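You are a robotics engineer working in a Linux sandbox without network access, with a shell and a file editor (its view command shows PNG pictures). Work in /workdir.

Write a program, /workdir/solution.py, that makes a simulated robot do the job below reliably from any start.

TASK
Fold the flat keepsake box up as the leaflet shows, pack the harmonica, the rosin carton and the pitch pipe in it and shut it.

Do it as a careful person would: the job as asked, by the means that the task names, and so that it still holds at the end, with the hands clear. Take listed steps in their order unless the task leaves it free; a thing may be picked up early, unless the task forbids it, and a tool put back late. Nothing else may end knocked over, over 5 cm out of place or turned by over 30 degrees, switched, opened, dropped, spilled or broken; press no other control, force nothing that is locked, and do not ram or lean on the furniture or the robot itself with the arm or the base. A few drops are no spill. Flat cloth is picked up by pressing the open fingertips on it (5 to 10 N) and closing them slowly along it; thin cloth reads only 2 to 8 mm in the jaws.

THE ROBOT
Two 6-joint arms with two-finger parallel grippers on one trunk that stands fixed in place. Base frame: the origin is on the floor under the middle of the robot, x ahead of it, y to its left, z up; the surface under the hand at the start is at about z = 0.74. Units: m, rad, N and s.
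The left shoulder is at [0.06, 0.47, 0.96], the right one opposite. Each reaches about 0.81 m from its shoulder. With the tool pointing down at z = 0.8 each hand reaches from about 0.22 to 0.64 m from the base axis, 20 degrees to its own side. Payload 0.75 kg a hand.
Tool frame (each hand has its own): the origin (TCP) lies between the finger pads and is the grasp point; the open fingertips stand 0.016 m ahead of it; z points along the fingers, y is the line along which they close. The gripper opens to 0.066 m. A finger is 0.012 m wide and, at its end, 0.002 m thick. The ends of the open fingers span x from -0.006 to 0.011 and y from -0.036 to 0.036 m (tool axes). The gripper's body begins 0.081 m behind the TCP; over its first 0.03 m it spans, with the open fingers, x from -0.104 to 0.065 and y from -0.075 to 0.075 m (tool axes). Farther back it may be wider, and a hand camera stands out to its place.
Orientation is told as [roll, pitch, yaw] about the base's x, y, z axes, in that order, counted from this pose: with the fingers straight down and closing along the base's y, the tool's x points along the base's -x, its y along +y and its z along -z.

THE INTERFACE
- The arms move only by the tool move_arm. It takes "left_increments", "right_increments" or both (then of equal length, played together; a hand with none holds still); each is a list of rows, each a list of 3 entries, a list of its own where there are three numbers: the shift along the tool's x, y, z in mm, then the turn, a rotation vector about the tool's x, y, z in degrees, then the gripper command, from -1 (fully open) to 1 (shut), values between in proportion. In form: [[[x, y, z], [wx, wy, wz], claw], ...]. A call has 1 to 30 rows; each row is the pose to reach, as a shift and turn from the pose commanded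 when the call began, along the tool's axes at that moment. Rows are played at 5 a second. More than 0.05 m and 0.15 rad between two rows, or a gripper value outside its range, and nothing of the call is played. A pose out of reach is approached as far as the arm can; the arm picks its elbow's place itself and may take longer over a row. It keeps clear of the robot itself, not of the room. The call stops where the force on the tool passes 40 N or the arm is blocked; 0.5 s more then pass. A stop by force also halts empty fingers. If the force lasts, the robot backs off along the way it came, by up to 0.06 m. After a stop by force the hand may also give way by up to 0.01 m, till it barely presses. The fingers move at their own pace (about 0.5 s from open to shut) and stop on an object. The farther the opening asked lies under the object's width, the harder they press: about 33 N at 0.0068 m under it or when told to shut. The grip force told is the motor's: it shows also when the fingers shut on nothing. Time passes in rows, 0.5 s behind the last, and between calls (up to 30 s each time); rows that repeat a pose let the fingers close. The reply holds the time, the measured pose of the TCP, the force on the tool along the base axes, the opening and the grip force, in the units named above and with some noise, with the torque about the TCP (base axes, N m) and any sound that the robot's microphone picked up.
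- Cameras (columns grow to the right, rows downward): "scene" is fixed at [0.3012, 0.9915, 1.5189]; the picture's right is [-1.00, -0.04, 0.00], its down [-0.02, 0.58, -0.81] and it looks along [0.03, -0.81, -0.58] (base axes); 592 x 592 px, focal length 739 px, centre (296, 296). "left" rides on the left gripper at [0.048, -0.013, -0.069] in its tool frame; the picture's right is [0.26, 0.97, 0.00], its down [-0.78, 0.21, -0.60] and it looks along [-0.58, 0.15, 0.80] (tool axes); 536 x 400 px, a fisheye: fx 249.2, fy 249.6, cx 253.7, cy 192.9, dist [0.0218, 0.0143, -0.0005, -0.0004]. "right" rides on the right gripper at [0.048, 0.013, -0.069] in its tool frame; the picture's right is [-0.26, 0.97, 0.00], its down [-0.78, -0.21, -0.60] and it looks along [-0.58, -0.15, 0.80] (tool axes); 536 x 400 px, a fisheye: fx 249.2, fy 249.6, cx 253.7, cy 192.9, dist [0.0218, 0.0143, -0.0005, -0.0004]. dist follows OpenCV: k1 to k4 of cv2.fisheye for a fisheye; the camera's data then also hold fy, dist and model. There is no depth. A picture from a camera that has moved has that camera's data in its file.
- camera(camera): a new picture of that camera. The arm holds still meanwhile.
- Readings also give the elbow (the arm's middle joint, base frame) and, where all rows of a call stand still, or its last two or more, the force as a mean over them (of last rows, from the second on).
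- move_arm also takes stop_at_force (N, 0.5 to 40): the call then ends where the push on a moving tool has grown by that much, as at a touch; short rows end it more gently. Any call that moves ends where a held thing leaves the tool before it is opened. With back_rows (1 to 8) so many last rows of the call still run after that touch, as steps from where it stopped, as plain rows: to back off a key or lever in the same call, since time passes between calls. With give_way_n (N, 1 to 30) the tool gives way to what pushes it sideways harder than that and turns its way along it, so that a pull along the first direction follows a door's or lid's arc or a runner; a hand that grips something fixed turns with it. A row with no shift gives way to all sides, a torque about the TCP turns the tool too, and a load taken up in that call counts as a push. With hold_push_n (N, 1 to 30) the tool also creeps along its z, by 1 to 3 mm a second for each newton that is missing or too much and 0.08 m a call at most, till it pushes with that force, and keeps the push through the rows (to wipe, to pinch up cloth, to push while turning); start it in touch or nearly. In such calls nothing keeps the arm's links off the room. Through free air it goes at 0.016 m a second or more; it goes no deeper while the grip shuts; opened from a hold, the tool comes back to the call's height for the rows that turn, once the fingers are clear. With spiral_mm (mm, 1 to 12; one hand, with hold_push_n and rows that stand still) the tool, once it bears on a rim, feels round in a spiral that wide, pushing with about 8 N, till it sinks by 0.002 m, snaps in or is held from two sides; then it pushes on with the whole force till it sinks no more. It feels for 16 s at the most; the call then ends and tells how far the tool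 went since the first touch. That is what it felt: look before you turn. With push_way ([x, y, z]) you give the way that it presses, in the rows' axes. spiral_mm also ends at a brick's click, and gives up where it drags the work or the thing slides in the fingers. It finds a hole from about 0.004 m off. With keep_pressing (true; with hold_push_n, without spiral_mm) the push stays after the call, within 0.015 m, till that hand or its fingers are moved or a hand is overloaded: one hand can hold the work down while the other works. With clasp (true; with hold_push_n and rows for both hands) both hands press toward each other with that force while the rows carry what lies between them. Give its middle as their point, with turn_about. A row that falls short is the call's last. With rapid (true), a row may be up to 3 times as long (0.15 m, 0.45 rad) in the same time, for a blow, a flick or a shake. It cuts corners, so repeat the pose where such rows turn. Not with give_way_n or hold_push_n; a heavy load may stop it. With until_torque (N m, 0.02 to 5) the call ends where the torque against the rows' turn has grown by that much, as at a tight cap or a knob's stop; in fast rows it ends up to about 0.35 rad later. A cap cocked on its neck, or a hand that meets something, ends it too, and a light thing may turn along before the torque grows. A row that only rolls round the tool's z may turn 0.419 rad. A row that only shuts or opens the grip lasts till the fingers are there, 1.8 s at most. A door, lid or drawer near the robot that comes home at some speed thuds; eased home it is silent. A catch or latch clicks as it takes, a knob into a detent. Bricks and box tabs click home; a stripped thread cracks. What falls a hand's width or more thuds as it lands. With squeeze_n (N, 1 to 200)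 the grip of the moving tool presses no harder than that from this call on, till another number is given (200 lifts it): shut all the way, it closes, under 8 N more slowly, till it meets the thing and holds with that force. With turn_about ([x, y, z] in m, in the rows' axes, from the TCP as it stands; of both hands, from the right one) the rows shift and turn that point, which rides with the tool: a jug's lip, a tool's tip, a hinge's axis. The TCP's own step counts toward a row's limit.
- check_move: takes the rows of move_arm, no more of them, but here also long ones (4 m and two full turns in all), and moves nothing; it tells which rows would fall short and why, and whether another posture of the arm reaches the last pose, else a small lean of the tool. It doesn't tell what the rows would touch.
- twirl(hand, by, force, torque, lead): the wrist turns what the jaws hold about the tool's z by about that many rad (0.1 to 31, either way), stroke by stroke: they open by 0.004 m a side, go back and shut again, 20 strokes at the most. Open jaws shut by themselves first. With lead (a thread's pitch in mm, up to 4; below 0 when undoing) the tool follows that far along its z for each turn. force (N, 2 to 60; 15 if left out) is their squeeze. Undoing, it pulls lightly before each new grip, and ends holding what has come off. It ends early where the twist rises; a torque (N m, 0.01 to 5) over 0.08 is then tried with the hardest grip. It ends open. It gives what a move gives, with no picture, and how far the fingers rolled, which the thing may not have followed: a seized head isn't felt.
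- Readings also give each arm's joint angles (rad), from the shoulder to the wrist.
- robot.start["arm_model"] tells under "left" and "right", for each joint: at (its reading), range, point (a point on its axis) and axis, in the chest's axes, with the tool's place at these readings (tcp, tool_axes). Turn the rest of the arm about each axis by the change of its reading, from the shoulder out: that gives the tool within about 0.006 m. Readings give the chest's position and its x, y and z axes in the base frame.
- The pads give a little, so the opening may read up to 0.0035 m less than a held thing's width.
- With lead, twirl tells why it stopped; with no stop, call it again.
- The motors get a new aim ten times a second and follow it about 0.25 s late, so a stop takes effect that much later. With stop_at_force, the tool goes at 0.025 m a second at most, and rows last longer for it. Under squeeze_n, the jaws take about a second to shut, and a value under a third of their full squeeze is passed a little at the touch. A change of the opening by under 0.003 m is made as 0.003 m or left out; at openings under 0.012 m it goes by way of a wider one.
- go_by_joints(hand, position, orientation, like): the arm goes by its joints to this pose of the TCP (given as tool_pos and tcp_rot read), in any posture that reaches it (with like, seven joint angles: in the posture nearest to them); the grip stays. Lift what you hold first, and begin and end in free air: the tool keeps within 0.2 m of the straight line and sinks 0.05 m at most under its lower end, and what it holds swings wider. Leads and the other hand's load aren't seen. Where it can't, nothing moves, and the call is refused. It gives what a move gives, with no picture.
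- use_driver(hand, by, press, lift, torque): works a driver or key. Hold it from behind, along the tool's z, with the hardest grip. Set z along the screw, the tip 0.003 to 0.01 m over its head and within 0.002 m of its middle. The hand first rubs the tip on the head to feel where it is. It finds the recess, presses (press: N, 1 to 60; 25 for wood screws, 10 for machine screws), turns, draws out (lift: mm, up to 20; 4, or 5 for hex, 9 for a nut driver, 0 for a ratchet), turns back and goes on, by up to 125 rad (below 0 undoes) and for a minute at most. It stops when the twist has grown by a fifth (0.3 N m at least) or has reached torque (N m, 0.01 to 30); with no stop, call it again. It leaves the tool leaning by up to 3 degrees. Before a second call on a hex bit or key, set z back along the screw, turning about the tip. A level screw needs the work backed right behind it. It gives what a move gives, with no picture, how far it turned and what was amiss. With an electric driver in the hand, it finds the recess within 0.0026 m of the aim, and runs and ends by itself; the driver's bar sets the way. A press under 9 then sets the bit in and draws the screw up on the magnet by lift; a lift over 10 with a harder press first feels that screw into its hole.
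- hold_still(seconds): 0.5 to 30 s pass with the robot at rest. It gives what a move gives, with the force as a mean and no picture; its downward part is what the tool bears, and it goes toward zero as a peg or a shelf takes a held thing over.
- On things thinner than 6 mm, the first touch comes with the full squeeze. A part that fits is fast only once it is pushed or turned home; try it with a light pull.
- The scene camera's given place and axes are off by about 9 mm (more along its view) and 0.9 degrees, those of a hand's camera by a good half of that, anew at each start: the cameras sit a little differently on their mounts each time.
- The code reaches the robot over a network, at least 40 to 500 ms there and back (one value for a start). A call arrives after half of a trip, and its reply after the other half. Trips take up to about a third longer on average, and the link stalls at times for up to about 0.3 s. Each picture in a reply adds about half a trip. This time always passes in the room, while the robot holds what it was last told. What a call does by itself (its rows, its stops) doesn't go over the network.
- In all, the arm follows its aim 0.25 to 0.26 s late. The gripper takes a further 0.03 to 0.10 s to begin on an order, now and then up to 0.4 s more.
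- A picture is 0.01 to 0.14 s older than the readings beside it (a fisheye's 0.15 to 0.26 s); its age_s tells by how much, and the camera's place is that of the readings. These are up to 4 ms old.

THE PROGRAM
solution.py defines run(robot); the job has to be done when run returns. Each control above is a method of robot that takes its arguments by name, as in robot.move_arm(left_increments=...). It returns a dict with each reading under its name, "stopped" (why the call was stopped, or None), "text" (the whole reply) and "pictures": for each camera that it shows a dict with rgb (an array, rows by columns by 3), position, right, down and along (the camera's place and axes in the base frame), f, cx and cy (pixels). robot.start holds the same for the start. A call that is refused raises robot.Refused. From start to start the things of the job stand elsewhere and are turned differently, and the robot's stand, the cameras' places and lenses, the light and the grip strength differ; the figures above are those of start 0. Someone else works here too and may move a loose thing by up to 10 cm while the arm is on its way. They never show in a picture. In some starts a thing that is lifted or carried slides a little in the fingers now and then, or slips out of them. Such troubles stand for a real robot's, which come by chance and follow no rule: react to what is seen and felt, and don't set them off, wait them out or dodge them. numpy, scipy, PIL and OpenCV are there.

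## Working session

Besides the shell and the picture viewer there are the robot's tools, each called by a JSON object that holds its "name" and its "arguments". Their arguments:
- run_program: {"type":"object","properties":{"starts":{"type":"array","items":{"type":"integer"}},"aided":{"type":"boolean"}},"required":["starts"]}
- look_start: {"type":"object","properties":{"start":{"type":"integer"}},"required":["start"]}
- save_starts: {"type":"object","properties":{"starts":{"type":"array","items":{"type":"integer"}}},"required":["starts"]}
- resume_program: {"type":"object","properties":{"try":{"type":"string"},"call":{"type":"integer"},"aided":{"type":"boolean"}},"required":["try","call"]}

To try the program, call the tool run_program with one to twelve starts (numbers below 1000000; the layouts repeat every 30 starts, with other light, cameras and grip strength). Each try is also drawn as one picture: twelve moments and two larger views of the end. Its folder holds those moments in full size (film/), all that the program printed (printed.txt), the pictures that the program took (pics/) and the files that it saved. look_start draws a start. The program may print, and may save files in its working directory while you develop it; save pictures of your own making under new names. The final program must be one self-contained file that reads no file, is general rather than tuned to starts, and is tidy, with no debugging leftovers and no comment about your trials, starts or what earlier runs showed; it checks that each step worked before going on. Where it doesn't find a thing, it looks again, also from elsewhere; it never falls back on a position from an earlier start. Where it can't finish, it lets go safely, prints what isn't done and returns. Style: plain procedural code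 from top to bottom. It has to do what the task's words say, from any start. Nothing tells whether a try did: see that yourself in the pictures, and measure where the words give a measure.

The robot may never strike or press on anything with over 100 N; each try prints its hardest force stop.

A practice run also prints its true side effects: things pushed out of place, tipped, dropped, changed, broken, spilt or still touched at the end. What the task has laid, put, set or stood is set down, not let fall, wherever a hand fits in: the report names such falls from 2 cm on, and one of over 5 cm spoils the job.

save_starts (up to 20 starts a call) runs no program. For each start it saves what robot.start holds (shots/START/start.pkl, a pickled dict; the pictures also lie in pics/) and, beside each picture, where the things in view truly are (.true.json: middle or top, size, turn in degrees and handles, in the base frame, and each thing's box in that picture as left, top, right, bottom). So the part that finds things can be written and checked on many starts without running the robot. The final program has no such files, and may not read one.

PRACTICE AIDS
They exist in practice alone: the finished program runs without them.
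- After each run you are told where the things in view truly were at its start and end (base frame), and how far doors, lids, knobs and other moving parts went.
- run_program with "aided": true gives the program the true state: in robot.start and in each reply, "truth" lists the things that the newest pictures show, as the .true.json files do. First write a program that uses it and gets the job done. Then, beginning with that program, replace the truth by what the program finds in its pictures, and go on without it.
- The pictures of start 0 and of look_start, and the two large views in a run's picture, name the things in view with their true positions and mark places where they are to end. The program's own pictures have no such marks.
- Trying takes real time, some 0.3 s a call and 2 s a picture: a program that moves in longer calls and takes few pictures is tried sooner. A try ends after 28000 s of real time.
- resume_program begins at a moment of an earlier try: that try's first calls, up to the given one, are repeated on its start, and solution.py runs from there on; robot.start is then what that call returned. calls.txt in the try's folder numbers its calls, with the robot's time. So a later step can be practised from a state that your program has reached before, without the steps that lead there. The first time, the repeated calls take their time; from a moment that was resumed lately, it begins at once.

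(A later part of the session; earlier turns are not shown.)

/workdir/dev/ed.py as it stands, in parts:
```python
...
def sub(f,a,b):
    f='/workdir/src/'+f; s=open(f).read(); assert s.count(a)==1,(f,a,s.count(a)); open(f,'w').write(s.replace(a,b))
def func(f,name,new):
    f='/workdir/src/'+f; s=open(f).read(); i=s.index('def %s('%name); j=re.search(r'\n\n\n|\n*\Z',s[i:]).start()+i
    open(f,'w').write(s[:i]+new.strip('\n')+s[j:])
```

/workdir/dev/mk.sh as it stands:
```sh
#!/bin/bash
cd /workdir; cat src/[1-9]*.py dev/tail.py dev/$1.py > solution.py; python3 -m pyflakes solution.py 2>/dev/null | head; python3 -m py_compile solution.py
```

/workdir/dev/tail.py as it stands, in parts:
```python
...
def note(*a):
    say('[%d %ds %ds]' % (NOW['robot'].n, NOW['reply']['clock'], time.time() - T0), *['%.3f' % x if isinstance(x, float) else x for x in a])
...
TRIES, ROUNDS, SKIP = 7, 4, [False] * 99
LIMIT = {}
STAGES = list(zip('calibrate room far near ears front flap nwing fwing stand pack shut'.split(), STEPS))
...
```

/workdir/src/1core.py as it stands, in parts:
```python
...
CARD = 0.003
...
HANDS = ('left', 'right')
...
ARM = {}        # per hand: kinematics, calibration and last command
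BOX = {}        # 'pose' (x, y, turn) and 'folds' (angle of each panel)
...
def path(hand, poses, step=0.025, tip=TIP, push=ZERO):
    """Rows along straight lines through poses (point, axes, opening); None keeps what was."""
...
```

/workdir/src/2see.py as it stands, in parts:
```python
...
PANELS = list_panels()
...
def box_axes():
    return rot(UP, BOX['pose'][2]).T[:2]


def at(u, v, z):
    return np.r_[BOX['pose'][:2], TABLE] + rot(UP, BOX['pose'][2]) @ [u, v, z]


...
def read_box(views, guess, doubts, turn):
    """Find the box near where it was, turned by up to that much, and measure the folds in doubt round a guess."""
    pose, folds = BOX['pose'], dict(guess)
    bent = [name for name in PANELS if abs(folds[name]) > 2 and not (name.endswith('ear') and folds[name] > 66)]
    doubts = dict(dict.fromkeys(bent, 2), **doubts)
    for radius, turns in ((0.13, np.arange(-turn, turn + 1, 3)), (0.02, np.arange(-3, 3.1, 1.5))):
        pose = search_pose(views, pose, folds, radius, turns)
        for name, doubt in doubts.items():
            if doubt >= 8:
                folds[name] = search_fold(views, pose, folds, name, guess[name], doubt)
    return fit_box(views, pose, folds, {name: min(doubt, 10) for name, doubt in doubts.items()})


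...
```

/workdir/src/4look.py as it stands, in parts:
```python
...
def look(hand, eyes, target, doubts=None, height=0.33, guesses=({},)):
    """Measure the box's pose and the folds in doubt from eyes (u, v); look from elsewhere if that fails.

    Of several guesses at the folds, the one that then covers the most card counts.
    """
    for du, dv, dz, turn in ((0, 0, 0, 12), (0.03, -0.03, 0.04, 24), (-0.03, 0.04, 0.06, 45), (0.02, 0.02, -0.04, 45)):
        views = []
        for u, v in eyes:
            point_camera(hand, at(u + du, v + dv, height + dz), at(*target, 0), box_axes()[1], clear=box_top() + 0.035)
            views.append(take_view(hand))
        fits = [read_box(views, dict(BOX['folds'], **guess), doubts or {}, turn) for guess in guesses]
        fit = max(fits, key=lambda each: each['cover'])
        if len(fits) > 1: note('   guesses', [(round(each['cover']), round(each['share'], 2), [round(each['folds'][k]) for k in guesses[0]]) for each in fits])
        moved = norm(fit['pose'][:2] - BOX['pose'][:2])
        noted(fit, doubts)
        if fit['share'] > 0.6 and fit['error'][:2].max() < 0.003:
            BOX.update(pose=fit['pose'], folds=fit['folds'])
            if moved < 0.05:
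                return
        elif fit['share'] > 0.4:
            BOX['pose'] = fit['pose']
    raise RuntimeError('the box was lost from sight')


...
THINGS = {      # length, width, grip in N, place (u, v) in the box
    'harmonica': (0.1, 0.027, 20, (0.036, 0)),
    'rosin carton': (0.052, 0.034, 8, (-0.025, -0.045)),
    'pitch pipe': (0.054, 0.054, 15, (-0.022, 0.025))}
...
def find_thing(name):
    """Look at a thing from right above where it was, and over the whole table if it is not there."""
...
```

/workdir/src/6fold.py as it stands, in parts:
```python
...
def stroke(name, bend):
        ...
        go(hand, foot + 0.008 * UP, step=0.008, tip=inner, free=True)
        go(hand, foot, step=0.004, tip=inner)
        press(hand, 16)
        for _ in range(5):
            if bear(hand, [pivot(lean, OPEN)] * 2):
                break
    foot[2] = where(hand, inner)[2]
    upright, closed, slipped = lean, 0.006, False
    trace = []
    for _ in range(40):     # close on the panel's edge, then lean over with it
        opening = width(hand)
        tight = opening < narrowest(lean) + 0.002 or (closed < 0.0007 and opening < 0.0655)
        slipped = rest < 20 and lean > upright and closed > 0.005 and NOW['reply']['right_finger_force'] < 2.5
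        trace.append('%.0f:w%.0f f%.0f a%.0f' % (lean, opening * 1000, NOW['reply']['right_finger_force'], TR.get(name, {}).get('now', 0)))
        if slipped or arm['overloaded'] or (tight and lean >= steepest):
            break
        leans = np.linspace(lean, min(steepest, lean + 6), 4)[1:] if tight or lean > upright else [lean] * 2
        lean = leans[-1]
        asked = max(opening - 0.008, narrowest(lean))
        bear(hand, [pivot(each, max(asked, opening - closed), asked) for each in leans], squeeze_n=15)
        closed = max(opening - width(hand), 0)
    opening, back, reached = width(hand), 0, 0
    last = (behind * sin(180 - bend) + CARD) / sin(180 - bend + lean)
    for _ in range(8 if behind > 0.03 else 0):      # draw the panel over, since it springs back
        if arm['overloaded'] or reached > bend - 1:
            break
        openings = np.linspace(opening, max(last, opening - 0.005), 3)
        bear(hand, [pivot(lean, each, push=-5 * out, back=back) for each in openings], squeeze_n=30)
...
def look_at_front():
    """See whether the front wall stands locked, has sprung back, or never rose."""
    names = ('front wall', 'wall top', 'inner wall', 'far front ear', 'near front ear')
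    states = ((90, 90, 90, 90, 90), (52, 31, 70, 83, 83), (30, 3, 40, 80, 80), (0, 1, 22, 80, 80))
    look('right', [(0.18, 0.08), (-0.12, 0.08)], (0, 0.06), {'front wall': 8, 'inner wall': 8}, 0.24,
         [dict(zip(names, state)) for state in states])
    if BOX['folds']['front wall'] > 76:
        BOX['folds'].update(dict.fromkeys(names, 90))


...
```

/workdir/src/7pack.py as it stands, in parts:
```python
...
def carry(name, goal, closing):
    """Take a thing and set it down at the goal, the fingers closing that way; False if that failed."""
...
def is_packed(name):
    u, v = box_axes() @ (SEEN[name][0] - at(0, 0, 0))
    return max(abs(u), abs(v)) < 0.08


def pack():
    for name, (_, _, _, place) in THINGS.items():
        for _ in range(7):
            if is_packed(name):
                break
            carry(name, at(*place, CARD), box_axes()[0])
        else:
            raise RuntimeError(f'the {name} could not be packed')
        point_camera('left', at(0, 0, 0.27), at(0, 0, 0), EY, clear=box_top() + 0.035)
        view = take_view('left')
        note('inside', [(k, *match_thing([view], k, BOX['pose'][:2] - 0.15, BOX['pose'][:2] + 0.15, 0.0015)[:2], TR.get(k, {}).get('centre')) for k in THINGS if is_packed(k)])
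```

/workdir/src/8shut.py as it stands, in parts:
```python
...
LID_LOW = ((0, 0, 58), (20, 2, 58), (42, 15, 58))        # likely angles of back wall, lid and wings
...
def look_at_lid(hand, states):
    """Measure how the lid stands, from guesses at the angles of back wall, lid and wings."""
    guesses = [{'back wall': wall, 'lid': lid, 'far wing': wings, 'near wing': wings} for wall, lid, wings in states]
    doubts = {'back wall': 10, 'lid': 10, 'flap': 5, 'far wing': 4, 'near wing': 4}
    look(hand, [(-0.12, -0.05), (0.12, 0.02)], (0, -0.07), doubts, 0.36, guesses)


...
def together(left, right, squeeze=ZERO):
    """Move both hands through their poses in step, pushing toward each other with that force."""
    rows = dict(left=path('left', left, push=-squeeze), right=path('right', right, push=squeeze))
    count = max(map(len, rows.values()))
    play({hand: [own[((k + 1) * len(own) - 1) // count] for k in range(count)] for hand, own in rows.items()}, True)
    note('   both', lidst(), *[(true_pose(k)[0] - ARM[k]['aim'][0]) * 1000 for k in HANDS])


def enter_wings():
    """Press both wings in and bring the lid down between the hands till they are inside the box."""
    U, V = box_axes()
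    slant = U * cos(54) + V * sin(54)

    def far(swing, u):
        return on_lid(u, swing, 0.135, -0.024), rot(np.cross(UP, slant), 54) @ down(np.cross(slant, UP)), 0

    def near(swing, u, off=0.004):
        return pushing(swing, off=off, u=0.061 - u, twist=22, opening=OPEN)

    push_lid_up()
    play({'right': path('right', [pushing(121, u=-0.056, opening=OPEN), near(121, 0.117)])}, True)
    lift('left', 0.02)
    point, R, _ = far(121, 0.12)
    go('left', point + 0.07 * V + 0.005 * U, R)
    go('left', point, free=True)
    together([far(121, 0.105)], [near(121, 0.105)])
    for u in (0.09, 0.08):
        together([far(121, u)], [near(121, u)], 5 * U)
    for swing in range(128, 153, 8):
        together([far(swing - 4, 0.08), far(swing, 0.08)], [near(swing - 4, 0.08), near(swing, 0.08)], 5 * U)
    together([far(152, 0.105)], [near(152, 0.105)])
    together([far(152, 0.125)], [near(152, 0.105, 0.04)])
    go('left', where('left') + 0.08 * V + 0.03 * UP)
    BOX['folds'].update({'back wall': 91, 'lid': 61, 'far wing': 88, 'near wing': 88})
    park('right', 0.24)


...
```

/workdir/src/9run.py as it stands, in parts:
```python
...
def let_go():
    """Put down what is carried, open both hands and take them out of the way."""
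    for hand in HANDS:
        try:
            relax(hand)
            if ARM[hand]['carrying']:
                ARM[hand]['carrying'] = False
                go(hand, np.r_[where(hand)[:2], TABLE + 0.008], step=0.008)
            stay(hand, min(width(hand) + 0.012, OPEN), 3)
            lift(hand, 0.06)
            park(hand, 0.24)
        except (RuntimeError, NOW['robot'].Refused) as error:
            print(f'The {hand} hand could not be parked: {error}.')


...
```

View /workdir/v/a.png

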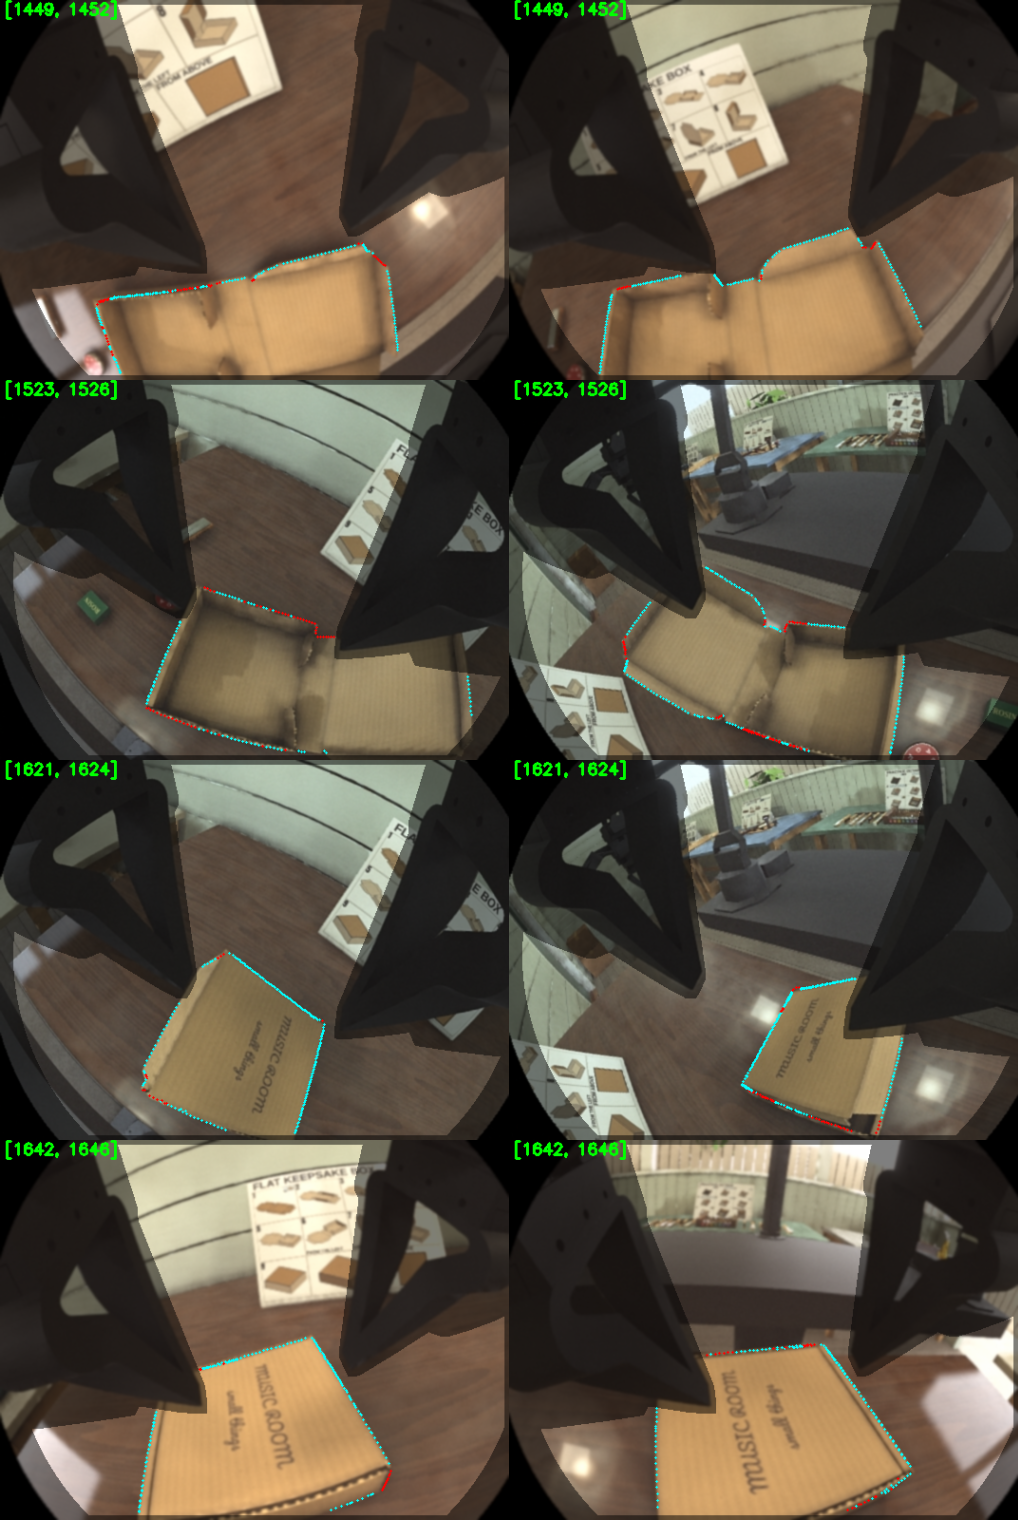

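```bash
cd /workdir; cp -r src dev/src_bak4; python - <<'E'
import sys; sys.path.insert(0,'dev')
from ed import *
sub('6fold.py', "for each in leans], squeeze_n=15)", "for each in leans], squeeze_n=squeeze)")
sub('6fold.py', "    trace = []\n", "    squeeze = 13 if rest < 3 else 11 if rest < 33 else 15       # more would pull the card from under the finger\n    trace = []\n")
sub('6fold.py', "        BOX['folds'].update(dict.fromkeys(names, 90))", "        BOX['folds'].update(dict.fromkeys(names + ('far side', 'near side'), 90))")
sub('2see.py', """    bent = [name for name in PANELS if abs(folds[name]) > 2 and not (name.endswith('ear') and folds[name] > 66)]
""", """    held = [name for name in PANELS if folds[name] == 90 or (name.endswith('ear') and folds[name] > 66)]
    bent = [name for name in PANELS if abs(folds[name]) > 2 and name not in held]
""")
sub('4look.py', "fit['share'] > 0.6 and", "fit['share'] > 0.5 and")
sub('4look.py', "elif fit['share'] > 0.4:", "elif fit['share'] > 0.35:")
func('7pack.py', 'pack', '''
def pack():
    for name, (_, _, _, place) in THINGS.items():
        for _ in range(7):
            if is_packed(name):
                break
            carry(name, at(*place, CARD), box_axes()[0])
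            find_thing(name)
            look_at_lid('left', LID_LOW[1:])
        else:
            raise RuntimeError(f'the {name} could not be packed')
''')
sub('8shut.py', """    for u in (0.09, 0.08):
        together""", """    biases = {hand: ARM[hand]['bias'] for hand in HANDS}
    for u in (0.09, 0.08):
        together""")
sub('8shut.py', """    together([far(152, 0.105)], [near(152, 0.105)])
""", """    for hand in HANDS:
        note('   bias', hand, (ARM[hand]['bias'] - biases[hand]) * 1000)
        ARM[hand]['bias'] = biases[hand]
    together([far(152, 0.105)], [near(152, 0.105)])
""")
E
sed -i 's/^LIMIT = {}/LIMIT = dict(all=800)/' dev/tail.py; dev/mk.sh x2; cat dev/dry2.py | head -60; timeout 500 python dev/dry2.py all 1 2>&1 | tail -5
```

```text
"""Kinematic dry run of all steps with scripted sight: reach and clearance from the leaflet."""
import sys,pickle,json,os,traceback
import numpy as np, cv2
from scipy.spatial.transform import Rotation as Rot
code=compile(open('/workdir/solution.py').read(),'/workdir/solution.py','exec'); os.makedirs('/tmp/dry',exist_ok=True); os.chdir('/tmp/dry')
def one(n,seed,first,last,noise):
    rng=np.random.default_rng(seed); st=pickle.load(open(f'/workdir/shots/{n}/start.pkl','rb'))
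    tr={t['name']:t for c in ('scene','left','right') for t in json.load(open(f'/workdir/shots/{n}/pics/000_{c}.true.json'))['things']}
    G={}; exec(code,G); M={}; exec(code,M); lf=tr.get('box leaflet',dict(centre=[2,2],yaw=90,size=[0.42,0.193,0.265])); near={}
    RL=M['rot'](M['UP'],lf['yaw']); cl=np.r_[lf['centre'][:2],0.74]; sz=np.array(lf['size']); ax=int(np.argmin(sz[:2]))
    body=np.array([(x,y,z) for x,s,z in ((0.028,0.075,-0.1),(-0.028,0.075,-0.1),(-0.104,0.024,-0.1),(0.065,0.03,-0.07),(0,0.036,0.016),(0.03,0.066,-0.04),(-0.025,0.066,-0.05),(0,0.03,-0.25)) for y in (s,-s)])
    class Robot:
        class Refused(Exception): pass
        start=st
        def __init__(s):
            M['set_up'](s); s.r=dict(st); s.cmd={h:M['ARM'][h]['command'] for h in M['HANDS']}; s.q={h:M['ARM'][h]['q'] for h in M['HANDS']}; s.n=0; s.pts={}
        def move_arm(s,**k):
            s.r=dict(s.r); s.n+=1; s.r['clock']+=0.5+0.2*max(len(v) for kk,v in k.items() if 'incr' in kk)
            for h in M['HANDS']:
                rows=k.get(h+'_increments')
                if not rows: continue
                p0,R0=s.cmd[h]; prev=s.cmd[h]; assert len(rows)<=30
                for d,w,g in rows:
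                    cur=(p0+R0@np.array(d)/1000,R0@M['matrix'](np.radians(w)))
                    assert np.linalg.norm(cur[0]-prev[0])<0.05 and np.linalg.norm(M['rotvec'](cur[1]@prev[1].T))<0.15 and -1<=g<=1,('row too long',h,cur[0]-prev[0])
                    prev=cur; P=cur[0]+body@cur[1].T; L=(P-cl)@RL; L=abs(L); hz=P[:,2]-0.74
                    gap=np.maximum.reduce([L[:,1-ax]-sz[1-ax]/2,L[:,ax]-sz[ax]/2*(1-hz/sz[2]),hz-sz[2]]).min(); tag=G['NOW'].get('tag','')+':'+'>'.join([f.name for f in traceback.extract_stack(limit=12) if 'solution' in f.filename and f.name not in ('g','play','stages','<lambda>','go','travel','stay','bear')][-3:]) if (d,w,g)==tuple(rows[0]) else tag
                    if gap<0.012: near[tag,h,'leaflet']=min(near.get((tag,h,'leaflet'),1),gap)
                    s.pts[h]=P
                    if len(s.pts)==2 and len([x for x in k if 'incr' in x])==1:
                        gap=np.linalg.norm(s.pts['left'][:,None]-s.pts['right'][None],axis=2).min()
                        if gap<0.05: near[tag,h,'hand']=min(near.get((tag,h,'hand'),1),gap)
                    if P[:,0].min()<0.17: near[tag,h,'trunk']=min(near.get((tag,h,'trunk'),1),P[:,0].min())
                    r=np.linalg.norm(cur[0]-0.2*cur[1][:,2]-M['ARM'][h]['shoulder'])
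                    if r>0.6: near[tag,h,'reach']=max(near.get((tag,h,'reach'),0),r)
                    qc=M['inverse'](h,*cur,s.q[h])[0]; qc=qc-M['SAG']*M['forward'](h,qc)[2][2]; s.q[h]=np.clip(s.q[h],qc-M['FRICTION'],qc+M['FRICTION'])
                s.cmd[h]=cur; a=G['ARM'][h]; qq=s.q[h] if not a['strain'].any() else s.q[h]-a['strain']; p,R,_=M['forward'](h,qq)
                s.r[h+'_tool_pos']=list(p); s.r[h+'_tcp_rot']=list(Rot.from_matrix(R@M['FINGERS_DOWN']).as_euler('xyz')); s.r[h+'_joint angles']=list(np.insert(qq,2,0)); s.r[h+"_grip_width"]=max((1-g)*0.033,0.002); s.r[h+'_ft_force']=[0,0,a.get('press',0)]
            return s.r
    b=tr['flat keepsake box']; BOX=G['BOX']; TH={k:[np.r_[tr[k]['centre'][:2],0.74],M['rot'](M['UP'],tr[k]['yaw'])[:,0]] for k in G['THINGS']}; cnt={}
    def cal(): BOX.update(pose=np.r_[b['centre'][:2],b['yaw']%360-180],folds=dict(M['FLAT'])); G['park']('right'); G['park']('left')
    def read_box(views,guess,doubts,turn):
        f=dict(guess); pose=BOX['pose'].copy()
        for k,d in doubts.items():
            if d==25 and k in G['CREASES']: f[k]=min(f[k]+20,G['CREASES'][k][4]+3)
        tag=G['NOW']['tag']; cover=0
        if tag=='front' and 'front wall' in doubts: cover=-abs(f['front wall']-(90 if G['NOW'].get('seats',0)>seed%2 else 52))
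        if tag in ('stand','pack') and 'lid' in doubts: cover=-abs(f['back wall']-BOX['folds']['back wall'])
        if tag=='shut' and 'lid' in doubts: cover=-abs(f['lid']-(BOX['folds']['lid'] if G['NOW'].get('enters',0)>seed%2 else 30))
        if not doubts: a=rng.uniform(0,7); pose=pose+noise*np.r_[np.cos(a)*0.0115,np.sin(a)*0.0115,rng.choice([-3.5,3.5])]
        return dict(pose=pose,folds=f,share=1,cover=cover,error=np.zeros(3),doubts={})
    G.update(take_view=lambda h: G['stay'](h),read_box=read_box,noted=lambda *a:0,note=lambda *a:0,ck=lambda *a:0,holds=lambda n:True,holds_card=lambda *a:True,say=lambda *a: print(*[l[:150] for l in a[0].split('\n') if 'File' in l and 'line' in l][1:]))
    def match(views,name,low,high,cell):
        if name in G['SEEN']: TH[name]=G['SEEN'][name]
        return (0.9,*TH[name])
    G['match_thing']=match; rw=G['roll_wall']; G['roll_wall']=lambda: rw() or True
    def counted(k,f):
        def g(): G['NOW'][k]=G['NOW'].get(k,0)+1; f()
        return g
    G['seat_tabs']=counted('seats',G['seat_tabs']); G['enter_wings']=counted('enters',G['enter_wings']); G['TRIES']=2
DONE 
1 1 979 moves 1742 s {'near:bring_box>shift>arrive right leaflet': 0.011, 'near:crease>bring_box>shift right leaflet': 0.012, 'ears:bring_box>shift>arrive right leaflet': 0.01, 'ears:fold_ears>bring_box>shift right leaflet': 0.01, 'ears:fold_ear>dip>over right hand': 0.025, 'ears:fold_ear>dip>arrive right hand': 0.032, 'ears:fold_ears>fold_ear>dip right hand': 0.02, 'ears:attempt>fold_ears>fold_ear right hand': 0.015, 'ears:fold_ears>fold_ear>lift right hand': 0.031, 'front:attempt>close_front>roll_wall left hand': 0.026, 'front:close_front>roll_wall>relax left hand': 0.023, 'front:attempt>close_front>lift right hand': 0.034, 'front:close_front>seat_tabs>arrive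 right hand': 0.031, 'front:attempt>close_front>seat_tabs right hand': 0.032, 'front:close_front>seat_tabs>press right hand': 0.048, 'front:attempt>close_front>seat_tabs left hand': 0.042, 'front:close_front>seat_tabs>relax left hand': 0.042, 'front:close_front>seat_tabs>lift right hand': 0.02, 'front:attempt>close_front>lift left hand': 0.043, 'nwing:attempt>crease>stroke right trunk': 0.165, 'stand:attempt>stand_lid>start_lid right hand': 0.049, 'shut:attempt>shut>tuck_flap left hand': 0.04, 'shut:attempt>shut>tuck_flap right hand': 0.03}
```

{"name": "run_program", "arguments": {"starts": [37,41,52,54,32,43,45,51,57,39,30,35], "aided": true}}

```text
start 37: the program ran to its end; ended at 1786 s after 1017 calls; force stops 3, the hardest at 46 N; side effects: flat box on the floor; picture: runs/075_start37/film.png
truly, at the start (base frame, m): flat keepsake box middle [0.469, -0.229, 0.741], turned 178.0 degrees; harmonica middle [0.629, 0.1, 0.749], turned -113.0 degrees; flat keepsake box inside top [0.469, -0.231, 0.743], turned 178.0 degrees; rosin carton middle [0.552, 0.075, 0.749], turned -156.0 degrees; pitch pipe middle [0.663, 0.233, 0.748], turned 153.0 degrees; flat keepsake box right side middle [0.352, -0.226, 0.741], turned to 0.0 degrees (shut 90.0, open 0.0); flat keepsake box right front ear middle [0.356, -0.104, 0.741], turned to -0.0 degrees (shut 90.0, open 0.0); flat keepsake box right back ear middle [0.349, -0.348, 0.741], turned to 0.0 degrees (shut 90.0, open 0.0); flat keepsake box front wall middle [0.473, -0.107, 0.741], turned to -0.0 degrees (shut 90.0, open 0.0); flat keepsake box wall top middle [0.473, -0.078, 0.741], turned to -0.0 degrees (shut 90.0, open 0.0); flat keepsake box back wall middle [0.466, -0.352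, 0.741], turned to -0.0 degrees (shut 90.0, open 0.0); folded recital t-shirt middle [0.51, 0.893, 0.792], turned -90.0 degrees; flat keepsake box inner wall middle [0.474, -0.05, 0.741], turned to 0.0 degrees (shut 90.0, open 0.0); folded recital t-shirt middle [0.51, 0.888, 0.771], turned -89.0 degrees; flat keepsake box left side middle [0.586, -0.233, 0.741], turned to 0.0 degrees (shut 90.0, open 0.0); folded recital t-shirt middle [0.51, 0.893, 0.75], turned -91.0 degrees
truly, at the end (base frame, m): flat keepsake box middle [-0.034, 0.316, 0.028], turned -69.0 degrees; harmonica middle [0.629, 0.1, 0.749], turned -113.0 degrees; flat keepsake box inside top [-0.033, 0.317, 0.029], turned -69.0 degrees; rosin carton middle [0.552, 0.075, 0.749], turned -156.0 degrees; pitch pipe middle [0.663, 0.233, 0.748], turned 153.0 degrees
truly, parts that move: flat keepsake box right side turns from 90 (shut) to 0 (open) degrees: 0 at the start, 0 to 154.1 on the way, 88.8 at the end; flat keepsake box right front ear turns from 90 (shut) to 0 (open) degrees: -0 at the start, -58 to 152 on the way, 89.6 at the end; flat keepsake box right back ear turns from 90 (shut) to 0 (open) degrees: 0 at the start, -58 to 172 on the way, 95.1 at the end; flat keepsake box front wall turns from 90 (shut) to 0 (open) degrees: -0 at the start, -1.8 to 91.7 on the way, 89.6 at the end; flat keepsake box wall top turns from 90 (shut) to 0 (open) degrees: -0 at the start, -0.3 to 79.7 on the way, 79.4 at the end; flat keepsake box back wall turns from 90 (shut) to 0 (open) degrees: -0 at the start, -2.1 to 1.8 on the way, -2 at the end; flat keepsake box inner wall turns from 90 (shut) to 0 (open) degrees: 0 at the start, 0 to 121 on the way, 99.7 at the end; flat keepsake box left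 side turns from 90 (shut) to 0 (open) degrees: 0 at the start, 0 to 157.1 on the way, 88.6 at the end
Trouble in raising the back wall and lid: the box was lost from sight.
Trouble in raising the back wall and lid: the box was lost from sight.
Trouble in raising the back wall and lid: the box was lost from sight.
GAVE UP stand

start 41: the program ran to its end; ended at 2070 s after 1080 calls; force stops 1, the hardest at 48 N; side effects: none; picture: runs/075_start41/film.png
truly, at the start (base frame, m): flat keepsake box middle [0.413, -0.086, 0.741], turned -170.0 degrees; harmonica middle [0.641, 0.084, 0.749], turned 33.0 degrees; flat keepsake box inside top [0.414, -0.088, 0.743], turned -170.0 degrees; rosin carton middle [0.408, 0.164, 0.749], turned -145.0 degrees; pitch pipe middle [0.508, 0.301, 0.748], turned 160.0 degrees; flat keepsake box right side middle [0.298, -0.107, 0.741], turned to 0.0 degrees (shut 90.0, open 0.0); flat keepsake box right back ear middle [0.319, -0.226, 0.741], turned to 0.0 degrees (shut 90.0, open 0.0); flat keepsake box back wall middle [0.434, -0.207, 0.741], turned to -0.0 degrees (shut 90.0, open 0.0); flat keepsake box right front ear middle [0.277, 0.014, 0.741], turned to -0.0 degrees (shut 90.0, open 0.0); flat keepsake box inner wall middle [0.383, 0.09, 0.741], turned to 0.0 degrees (shut 90.0, open 0.0); flat keepsake box front wall middle [0.392, 0.034, 0.741], turned to -0.0 degrees (shut 90.0, open 0.0); flat keepsake box wall top middle [0.387, 0.062, 0.741], turned to -0.0 degrees (shut 90.0, open 0.0); flat keepsake box right lid wing middle [0.349, -0.344, 0.741], turned to 0.0 degrees (shut 90.0, open 0.0); flat keepsake box left side middle [0.529, -0.066, 0.741], turned to 0.0 degrees (shut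 90.0, open 0.0); flat keepsake box lid middle [0.454, -0.322, 0.741], turned to 0.0 degrees (shut 90.0, open 0.0); flat keepsake box left back ear middle [0.549, -0.186, 0.741], turned to 0.0 degrees (shut 90.0, open 0.0)
truly, at the end (base frame, m): flat keepsake box middle [0.377, -0.048, 0.741], turned -169.0 degrees; flat keepsake box inside top [0.377, -0.05, 0.743], turned -169.0 degrees; flat keepsake box wall top middle [0.359, 0.044, 0.792], turned to 90.7 degrees (shut 90.0, open 0.0); flat keepsake box front wall middle [0.359, 0.047, 0.767], turned to 89.4 degrees (shut 90.0, open 0.0); flat keepsake box inner wall middle [0.36, 0.04, 0.767], turned to 88.5 degrees (shut 90.0, open 0.0); flat keepsake box lid flap middle [0.361, 0.037, 0.77], turned to 90.4 degrees (shut 90.0, open 0.0); flat keepsake box right back ear middle [0.331, -0.149, 0.767], turned to 94.8 degrees (shut 90.0, open 0.0); flat keepsake box back wall middle [0.394, -0.143, 0.767], turned to 90.6 degrees (shut 90.0, open 0.0); flat keepsake box lid middle [0.377, -0.052, 0.792], turned to 89.9 degrees (shut 90.0, open 0.0); flat keepsake box right lid wing middle [0.291, -0.065, 0.772], turned to 87.9 degrees (shut 90.0, open 0.0); flat keepsake box right side middle [0.286, -0.065, 0.767], turned to 89.4 degrees (shut 90.0, open 0.0); flat keepsake box left lid wing middle [0.463, -0.033, 0.772], turned to 88.0 degrees (shut 90.0, open 0.0); flat keepsake box left side middle [0.467, -0.031, 0.767], turned to 90.0 degrees (shut 90.0, open 0.0)
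truly, parts that move: flat keepsake box right side turns from 90 (shut) to 0 (open) degrees: 0 at the start, 0 to 152 on the way, 89.4 at the end; flat keepsake box right back ear turns from 90 (shut) to 0 (open) degrees: 0 at the start, -47.4 to 172 on the way, 94.8 at the end; flat keepsake box back wall turns from 90 (shut) to 0 (open) degrees: -0 at the start, -1.2 to 90.6 on the way, 90.6 at the end; flat keepsake box right front ear turns from 90 (shut) to 0 (open) degrees: -0 at the start, -47.4 to 151.5 on the way, 89.6 at the end; flat keepsake box inner wall turns from 90 (shut) to 0 (open) degrees: 0 at the start, 0 to 123.6 on the way, 88.5 at the end; flat keepsake box front wall turns from 90 (shut) to 0 (open) degrees: -0 at the start, -2.3 to 90.7 on the way, 89.4 at the end; flat keepsake box wall top turns from 90 (shut) to 0 (open) degrees: -0 at the start, -0.4 to 91.8 on the way, 90.7 at the end; flat keepsake box right lid wing turns from 90 (shut) to 0 (open) degrees: 0 at the start, 0 to 105.1 on the way, 87.9 at the end
DONE back wall=91 lid=90 flap=90 far wing=88 near wing=88 [ 0.377 -0.048 11.   ]

start 52: the program ran to its end; ended at 3823 s after 2146 calls; force stops 5, the hardest at 46 N; side effects: none; picture: runs/075_start52/film.png
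truly, at the start (base frame, m): flat keepsake box middle [0.427, -0.186, 0.741], turned 148.0 degrees; harmonica middle [0.624, 0.111, 0.749], turned -133.0 degrees; flat keepsake box inside top [0.426, -0.187, 0.743], turned 148.0 degrees; rosin carton middle [0.331, 0.089, 0.749], turned 40.0 degrees; pitch pipe middle [0.343, 0.27, 0.748], turned 142.0 degrees; flat keepsake box right side middle [0.328, -0.123, 0.741], turned to 0.0 degrees (shut 90.0, open 0.0); flat keepsake box front wall middle [0.492, -0.082, 0.741], turned to -0.0 degrees (shut 90.0, open 0.0); flat keepsake box right front ear middle [0.394, -0.02, 0.741], turned to -0.0 degrees (shut 90.0, open 0.0); flat keepsake box wall top middle [0.508, -0.058, 0.741], turned to -0.0 degrees (shut 90.0, open 0.0); flat keepsake box back wall middle [0.362, -0.289, 0.741], turned to -0.0 degrees (shut 90.0, open 0.0); flat keepsake box right back ear middle [0.263, -0.226, 0.741], turned to 0.0 degrees (shut 90.0, open 0.0); flat keepsake box inner wall middle [0.523, -0.034, 0.741], turned to -0.0 degrees (shut 90.0, open 0.0); flat keepsake box left side middle [0.526, -0.248, 0.741], turned to 0.0 degrees (shut 90.0, open 0.0); flat keepsake box left front ear middle [0.592, -0.145, 0.741], turned to -0.0 degrees (shut 90.0, open 0.0); flat keepsake box left back ear middle [0.461, -0.351, 0.741], turned to 0.0 degrees (shut 90.0, open 0.0); flat keepsake box lid middle [0.3, -0.388, 0.741], turned to 0.0 degrees (shut 90.0, open 0.0)
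truly, at the end (base frame, m): flat keepsake box middle [0.364, -0.055, 0.741], turned -172.0 degrees; flat keepsake box inside top [0.364, -0.057, 0.743], turned -172.0 degrees; flat keepsake box wall top middle [0.351, 0.037, 0.793], turned to 89.4 degrees (shut 90.0, open 0.0); flat keepsake box right back ear middle [0.313, -0.154, 0.767], turned to 95.7 degrees (shut 90.0, open 0.0); flat keepsake box front wall middle [0.351, 0.04, 0.767], turned to 89.4 degrees (shut 90.0, open 0.0); flat keepsake box lid flap middle [0.352, 0.03, 0.772], turned to 91.0 degrees (shut 90.0, open 0.0); flat keepsake box back wall middle [0.377, -0.151, 0.767], turned to 90.7 degrees (shut 90.0, open 0.0); flat keepsake box right lid wing middle [0.277, -0.068, 0.773], turned to 87.8 degrees (shut 90.0, open 0.0); flat keepsake box lid middle [0.364, -0.06, 0.793], turned to 89.2 degrees (shut 90.0, open 0.0); flat keepsake box right side middle [0.273, -0.068, 0.767], turned to 89.2 degrees (shut 90.0, open 0.0); flat keepsake box left lid wing middle [0.451, -0.044, 0.773], turned to 87.8 degrees (shut 90.0, open 0.0); flat keepsake box left side middle [0.455, -0.043, 0.767], turned to 89.2 degrees (shut 90.0, open 0.0)
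truly, parts that move: flat keepsake box right side turns from 90 (shut) to 0 (open) degrees: 0 at the start, 0 to 155.7 on the way, 89.2 at the end; flat keepsake box front wall turns from 90 (shut) to 0 (open) degrees: -0 at the start, -3 to 97.6 on the way, 89.4 at the end; flat keepsake box right front ear turns from 90 (shut) to 0 (open) degrees: -0 at the start, -62.6 to 151.4 on the way, 89.6 at the end; flat keepsake box wall top turns from 90 (shut) to 0 (open) degrees: -0 at the start, -0.3 to 90.9 on the way, 89.4 at the end; flat keepsake box back wall turns from 90 (shut) to 0 (open) degrees: -0 at the start, -1.3 to 90.7 on the way, 90.7 at the end; flat keepsake box right back ear turns from 90 (shut) to 0 (open) degrees: 0 at the start, -62.6 to 172 on the way, 95.7 at the end; flat keepsake box inner wall turns from 90 (shut) to 0 (open) degrees: -0 at the start, -0 to 123.7 on the way, 89.8 at the end; flat keepsake box left side turns from 90 (shut) to 0 (open) degrees: 0 at the start, 0 to 153.5 on the way, 89.2 at the end
Trouble in locking the front wall: the box could not be moved into place.
Trouble in locking the front wall: the box could not be moved into place.
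Trouble in creasing the far wing: the box could not be moved into place.
DONE back wall=91 lid=89 flap=91 far wing=88 near wing=88 [ 0.364 -0.055  8.   ]

start 54: the program ran to its end; ended at 2217 s after 1194 calls; force stops 5, the hardest at 40 N; side effects: none; picture: runs/075_start54/film.png
truly, at the start (base frame, m): flat keepsake box middle [0.403, -0.26, 0.741], turned 149.0 degrees; harmonica middle [0.514, 0.024, 0.749], turned 46.0 degrees; flat keepsake box inside top [0.403, -0.261, 0.743], turned 149.0 degrees; rosin carton middle [0.311, -0.008, 0.749], turned -177.0 degrees; pitch pipe middle [0.417, 0.154, 0.748], turned -145.0 degrees; flat keepsake box right front ear middle [0.366, -0.095, 0.741], turned to -0.0 degrees (shut 90.0, open 0.0); flat keepsake box right side middle [0.303, -0.2, 0.741], turned to 0.0 degrees (shut 90.0, open 0.0); flat keepsake box inner wall middle [0.495, -0.106, 0.741], turned to -0.0 degrees (shut 90.0, open 0.0); flat keepsake box right back ear middle [0.241, -0.304, 0.741], turned to 0.0 degrees (shut 90.0, open 0.0); flat keepsake box wall top middle [0.481, -0.13, 0.741], turned to -0.0 degrees (shut 90.0, open 0.0); flat keepsake box front wall middle [0.466, -0.155, 0.741], turned to -0.0 degrees (shut 90.0, open 0.0); flat keepsake box back wall middle [0.341, -0.365, 0.741], turned to -0.0 degrees (shut 90.0, open 0.0); flat keepsake box left side middle [0.504, -0.32, 0.741], turned to 0.0 degrees (shut 90.0, open 0.0); flat keepsake box right lid wing middle [0.187, -0.413, 0.741], turned to 0.0 degrees (shut 90.0, open 0.0); flat keepsake box left front ear middle [0.567, -0.214, 0.741], turned to -0.0 degrees (shut 90.0, open 0.0); flat keepsake box left back ear middle [0.442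, -0.424, 0.741], turned to 0.0 degrees (shut 90.0, open 0.0)
truly, at the end (base frame, m): flat keepsake box middle [0.366, -0.047, 0.741], turned -166.0 degrees; flat keepsake box inside top [0.367, -0.048, 0.743], turned -166.0 degrees; flat keepsake box wall top middle [0.343, 0.044, 0.793], turned to 88.5 degrees (shut 90.0, open 0.0); flat keepsake box front wall middle [0.343, 0.047, 0.767], turned to 89.4 degrees (shut 90.0, open 0.0); flat keepsake box inner wall middle [0.344, 0.04, 0.768], turned to 90.7 degrees (shut 90.0, open 0.0); flat keepsake box lid flap middle [0.345, 0.037, 0.77], turned to 90.5 degrees (shut 90.0, open 0.0); flat keepsake box right back ear middle [0.327, -0.15, 0.767], turned to 96.0 degrees (shut 90.0, open 0.0); flat keepsake box back wall middle [0.39, -0.14, 0.767], turned to 90.7 degrees (shut 90.0, open 0.0); flat keepsake box lid middle [0.367, -0.051, 0.792], turned to 89.9 degrees (shut 90.0, open 0.0); flat keepsake box left lid wing middle [0.452, -0.026, 0.772], turned to 87.9 degrees (shut 90.0, open 0.0); flat keepsake box left side middle [0.455, -0.024, 0.767], turned to 89.3 degrees (shut 90.0, open 0.0); flat keepsake box right lid wing middle [0.281, -0.069, 0.772], turned to 87.9 degrees (shut 90.0, open 0.0); flat keepsake box right side middle [0.277, -0.069, 0.767], turned to 89.3 degrees (shut 90.0, open 0.0)
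truly, parts that move: flat keepsake box right front ear turns from 90 (shut) to 0 (open) degrees: -0 at the start, -65.1 to 152 on the way, 89.6 at the end; flat keepsake box right side turns from 90 (shut) to 0 (open) degrees: 0 at the start, 0 to 157.1 on the way, 89.3 at the end; flat keepsake box inner wall turns from 90 (shut) to 0 (open) degrees: -0 at the start, -0 to 122.8 on the way, 90.7 at the end; flat keepsake box right back ear turns from 90 (shut) to 0 (open) degrees: 0 at the start, -65 to 172 on the way, 96 at the end; flat keepsake box wall top turns from 90 (shut) to 0 (open) degrees: -0 at the start, -0.1 to 89.6 on the way, 88.5 at the end; flat keepsake box front wall turns from 90 (shut) to 0 (open) degrees: -0 at the start, -1.3 to 91.4 on the way, 89.4 at the end; flat keepsake box back wall turns from 90 (shut) to 0 (open) degrees: -0 at the start, -1.1 to 90.7 on the way, 90.7 at the end; flat keepsake box left side turns from 90 (shut) to 0 (open) degrees: 0 at the start, 0 to 157.4 on the way, 89.3 at the end
Trouble in making room for the box: the left hand cannot reach [0.486 0.082 0.8  ].
DONE back wall=91 lid=90 flap=90 far wing=88 near wing=88 [ 0.366 -0.047 14.   ]

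start 32: the program ran to its end; ended at 1001 s after 488 calls; force stops 2, the hardest at 40 N; side effects: flat box is still touched; picture: runs/075_start32/film.png
truly, at the start (base frame, m): flat keepsake box middle [0.353, -0.144, 0.741], turned -167.0 degrees; harmonica middle [0.41, 0.21, 0.749], turned -96.0 degrees; flat keepsake box inside top [0.353, -0.146, 0.743], turned -167.0 degrees; rosin carton middle [0.307, 0.104, 0.749], turned -15.0 degrees; pitch pipe middle [0.296, 0.208, 0.748], turned -145.0 degrees; flat keepsake box front wall middle [0.326, -0.025, 0.741], turned to -0.0 degrees (shut 90.0, open 0.0); flat keepsake box right side middle [0.239, -0.17, 0.741], turned to 0.0 degrees (shut 90.0, open 0.0); flat keepsake box wall top middle [0.319, 0.003, 0.741], turned to -0.0 degrees (shut 90.0, open 0.0); flat keepsake box right front ear middle [0.212, -0.051, 0.741], turned to -0.0 degrees (shut 90.0, open 0.0); flat keepsake box inner wall middle [0.313, 0.031, 0.741], turned to 0.0 degrees (shut 90.0, open 0.0); flat keepsake box left side middle [0.467, -0.118, 0.741], turned to 0.0 degrees (shut 90.0, open 0.0); flat keepsake box left front ear middle [0.44, 0.001, 0.741], turned to -0.0 degrees (shut 90.0, open 0.0); flat keepsake box back wall middle [0.38, -0.264, 0.741], turned to -0.0 degrees (shut 90.0, open 0.0); flat keepsake box right back ear middle [0.266, -0.289, 0.741], turned to 0.0 degrees (shut 90.0, open 0.0); flat keepsake box left back ear middle [0.494, -0.237, 0.741], turned to 0.0 degrees (shut 90.0, open 0.0); flat keepsake box lid middle [0.406, -0.378, 0.741], turned to 0.0 degrees (shut 90.0, open 0.0)
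truly, at the end (base frame, m): flat keepsake box middle [0.36, -0.485, 1.024], turned 152.0 degrees; harmonica middle [0.41, 0.21, 0.749], turned -96.0 degrees; flat keepsake box inside top [0.358, -0.485, 1.026], turned 152.0 degrees; rosin carton middle [0.478, 0.286, 0.749], turned -91.0 degrees; pitch pipe middle [0.296, 0.208, 0.748], turned -145.0 degrees; flat keepsake box right side middle [0.284, -0.431, 0.96], turned to 36.7 degrees (shut 90.0, open 0.0); flat keepsake box right back ear middle [0.194, -0.47, 1.032], turned to -1.3 degrees (shut 90.0, open 0.0); flat keepsake box right front ear middle [0.375, -0.392, 0.886], turned to 0.0 degrees (shut 90.0, open 0.0); flat keepsake box back wall middle [0.27, -0.525, 1.097], turned to -1.5 degrees (shut 90.0, open 0.0); flat keepsake box front wall middle [0.45, -0.447, 0.951], turned to -0.1 degrees (shut 90.0, open 0.0); flat keepsake box left side middle [0.423, -0.497, 1.096], turned to 87.0 degrees (shut 90.0, open 0.0); flat keepsake box wall top middle [0.471, -0.438, 0.933], turned to -0.1 degrees (shut 90.0, open 0.0); flat keepsake box inner wall middle [0.492, -0.429, 0.916], turned to 0.0 degrees (shut 90.0, open 0.0); flat keepsake box left back ear middle [0.348, -0.541, 1.175], turned to -34.6 degrees (shut 90.0, open 0.0); flat keepsake box right lid wing middle [0.117, -0.562, 1.069], turned to -0.7 degrees (shut 90.0, open 0.0); flat keepsake box left front ear middle [0.52, -0.467, 1.036], turned to -34.8 degrees (shut 90.0, open 0.0)
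truly, parts that move: flat keepsake box front wall turns from 90 (shut) to 0 (open) degrees: -0 at the start, -0.1 to 0.2 on the way, -0.1 at the end; flat keepsake box right side turns from 90 (shut) to 0 (open) degrees: 0 at the start, 0 to 70 on the way, 36.7 at the end; flat keepsake box wall top turns from 90 (shut) to 0 (open) degrees: -0 at the start, -0.1 to -0 on the way, -0.1 at the end; flat keepsake box right front ear turns from 90 (shut) to 0 (open) degrees: -0 at the start, -0 to 0.1 on the way, 0 at the end; flat keepsake box inner wall turns from 90 (shut) to 0 (open) degrees: 0 at the start, 0 to 0.1 on the way, 0 at the end; flat keepsake box left side turns from 90 (shut) to 0 (open) degrees: 0 at the start, 0 to 151.3 on the way, 87 at the end; flat keepsake box left front ear turns from 90 (shut) to 0 (open) degrees: -0 at the start, -53.4 to -0 on the way, -34.8 at the end; flat keepsake box back wall turns from 90 (shut) to 0 (open) degrees: -0 at the start, -11.6 to 8.1 on the way, -1.5 at the end
Trouble in raising the near side: the box was lost from sight.
Trouble in raising the near side: the box was lost from sight.
Trouble in raising the near side: the box was lost from sight.
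GAVE UP near

start 43: the program ran to its end; ended at 3231 s after 1467 calls; force stops 9, the hardest at 50 N; side effects: none; picture: runs/075_start43/film.png
truly, at the start (base frame, m): flat keepsake box middle [0.386, -0.161, 0.741], turned -176.0 degrees; harmonica middle [0.397, 0.214, 0.749], turned 55.0 degrees; flat keepsake box inside top [0.386, -0.162, 0.743], turned -176.0 degrees; rosin carton middle [0.477, 0.116, 0.749], turned 54.0 degrees; pitch pipe middle [0.293, 0.211, 0.748], turned 77.0 degrees; flat keepsake box front wall middle [0.378, -0.039, 0.741], turned to -0.0 degrees (shut 90.0, open 0.0); flat keepsake box wall top middle [0.376, -0.01, 0.741], turned to -0.0 degrees (shut 90.0, open 0.0); flat keepsake box right front ear middle [0.261, -0.046, 0.741], turned to -0.0 degrees (shut 90.0, open 0.0); flat keepsake box right side middle [0.269, -0.169, 0.741], turned to 0.0 degrees (shut 90.0, open 0.0); flat keepsake box inner wall middle [0.374, 0.019, 0.741], turned to 0.0 degrees (shut 90.0, open 0.0); flat keepsake box left front ear middle [0.495, -0.03, 0.741], turned to -0.0 degrees (shut 90.0, open 0.0); flat keepsake box left side middle [0.503, -0.152, 0.741], turned to 0.0 degrees (shut 90.0, open 0.0); flat keepsake box back wall middle [0.395, -0.283, 0.741], turned to -0.0 degrees (shut 90.0, open 0.0); flat keepsake box right back ear middle [0.278, -0.29, 0.741], turned to 0.0 degrees (shut 90.0, open 0.0); flat keepsake box left back ear middle [0.511, -0.274, 0.741], turned to 0.0 degrees (shut 90.0, open 0.0); flat keepsake box lid middle [0.403, -0.399, 0.741], turned to 0.0 degrees (shut 90.0, open 0.0)
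truly, at the end (base frame, m): flat keepsake box middle [0.369, -0.044, 0.741], turned -166.0 degrees; flat keepsake box inside top [0.369, -0.046, 0.743], turned -166.0 degrees; flat keepsake box wall top middle [0.346, 0.047, 0.793], turned to 89.8 degrees (shut 90.0, open 0.0); flat keepsake box front wall middle [0.345, 0.05, 0.767], turned to 89.4 degrees (shut 90.0, open 0.0); flat keepsake box inner wall middle [0.347, 0.043, 0.767], turned to 89.4 degrees (shut 90.0, open 0.0); flat keepsake box lid flap middle [0.347, 0.04, 0.77], turned to 90.5 degrees (shut 90.0, open 0.0); flat keepsake box right back ear middle [0.329, -0.147, 0.767], turned to 96.5 degrees (shut 90.0, open 0.0); flat keepsake box back wall middle [0.392, -0.137, 0.767], turned to 90.6 degrees (shut 90.0, open 0.0); flat keepsake box lid middle [0.37, -0.048, 0.792], turned to 89.8 degrees (shut 90.0, open 0.0); flat keepsake box right lid wing middle [0.284, -0.067, 0.772], turned to 87.9 degrees (shut 90.0, open 0.0); flat keepsake box left lid wing middle [0.454, -0.024, 0.772], turned to 88.0 degrees (shut 90.0, open 0.0); flat keepsake box right side middle [0.28, -0.067, 0.767], turned to 89.4 degrees (shut 90.0, open 0.0); flat keepsake box left side middle [0.457, -0.022, 0.767], turned to 89.8 degrees (shut 90.0, open 0.0)
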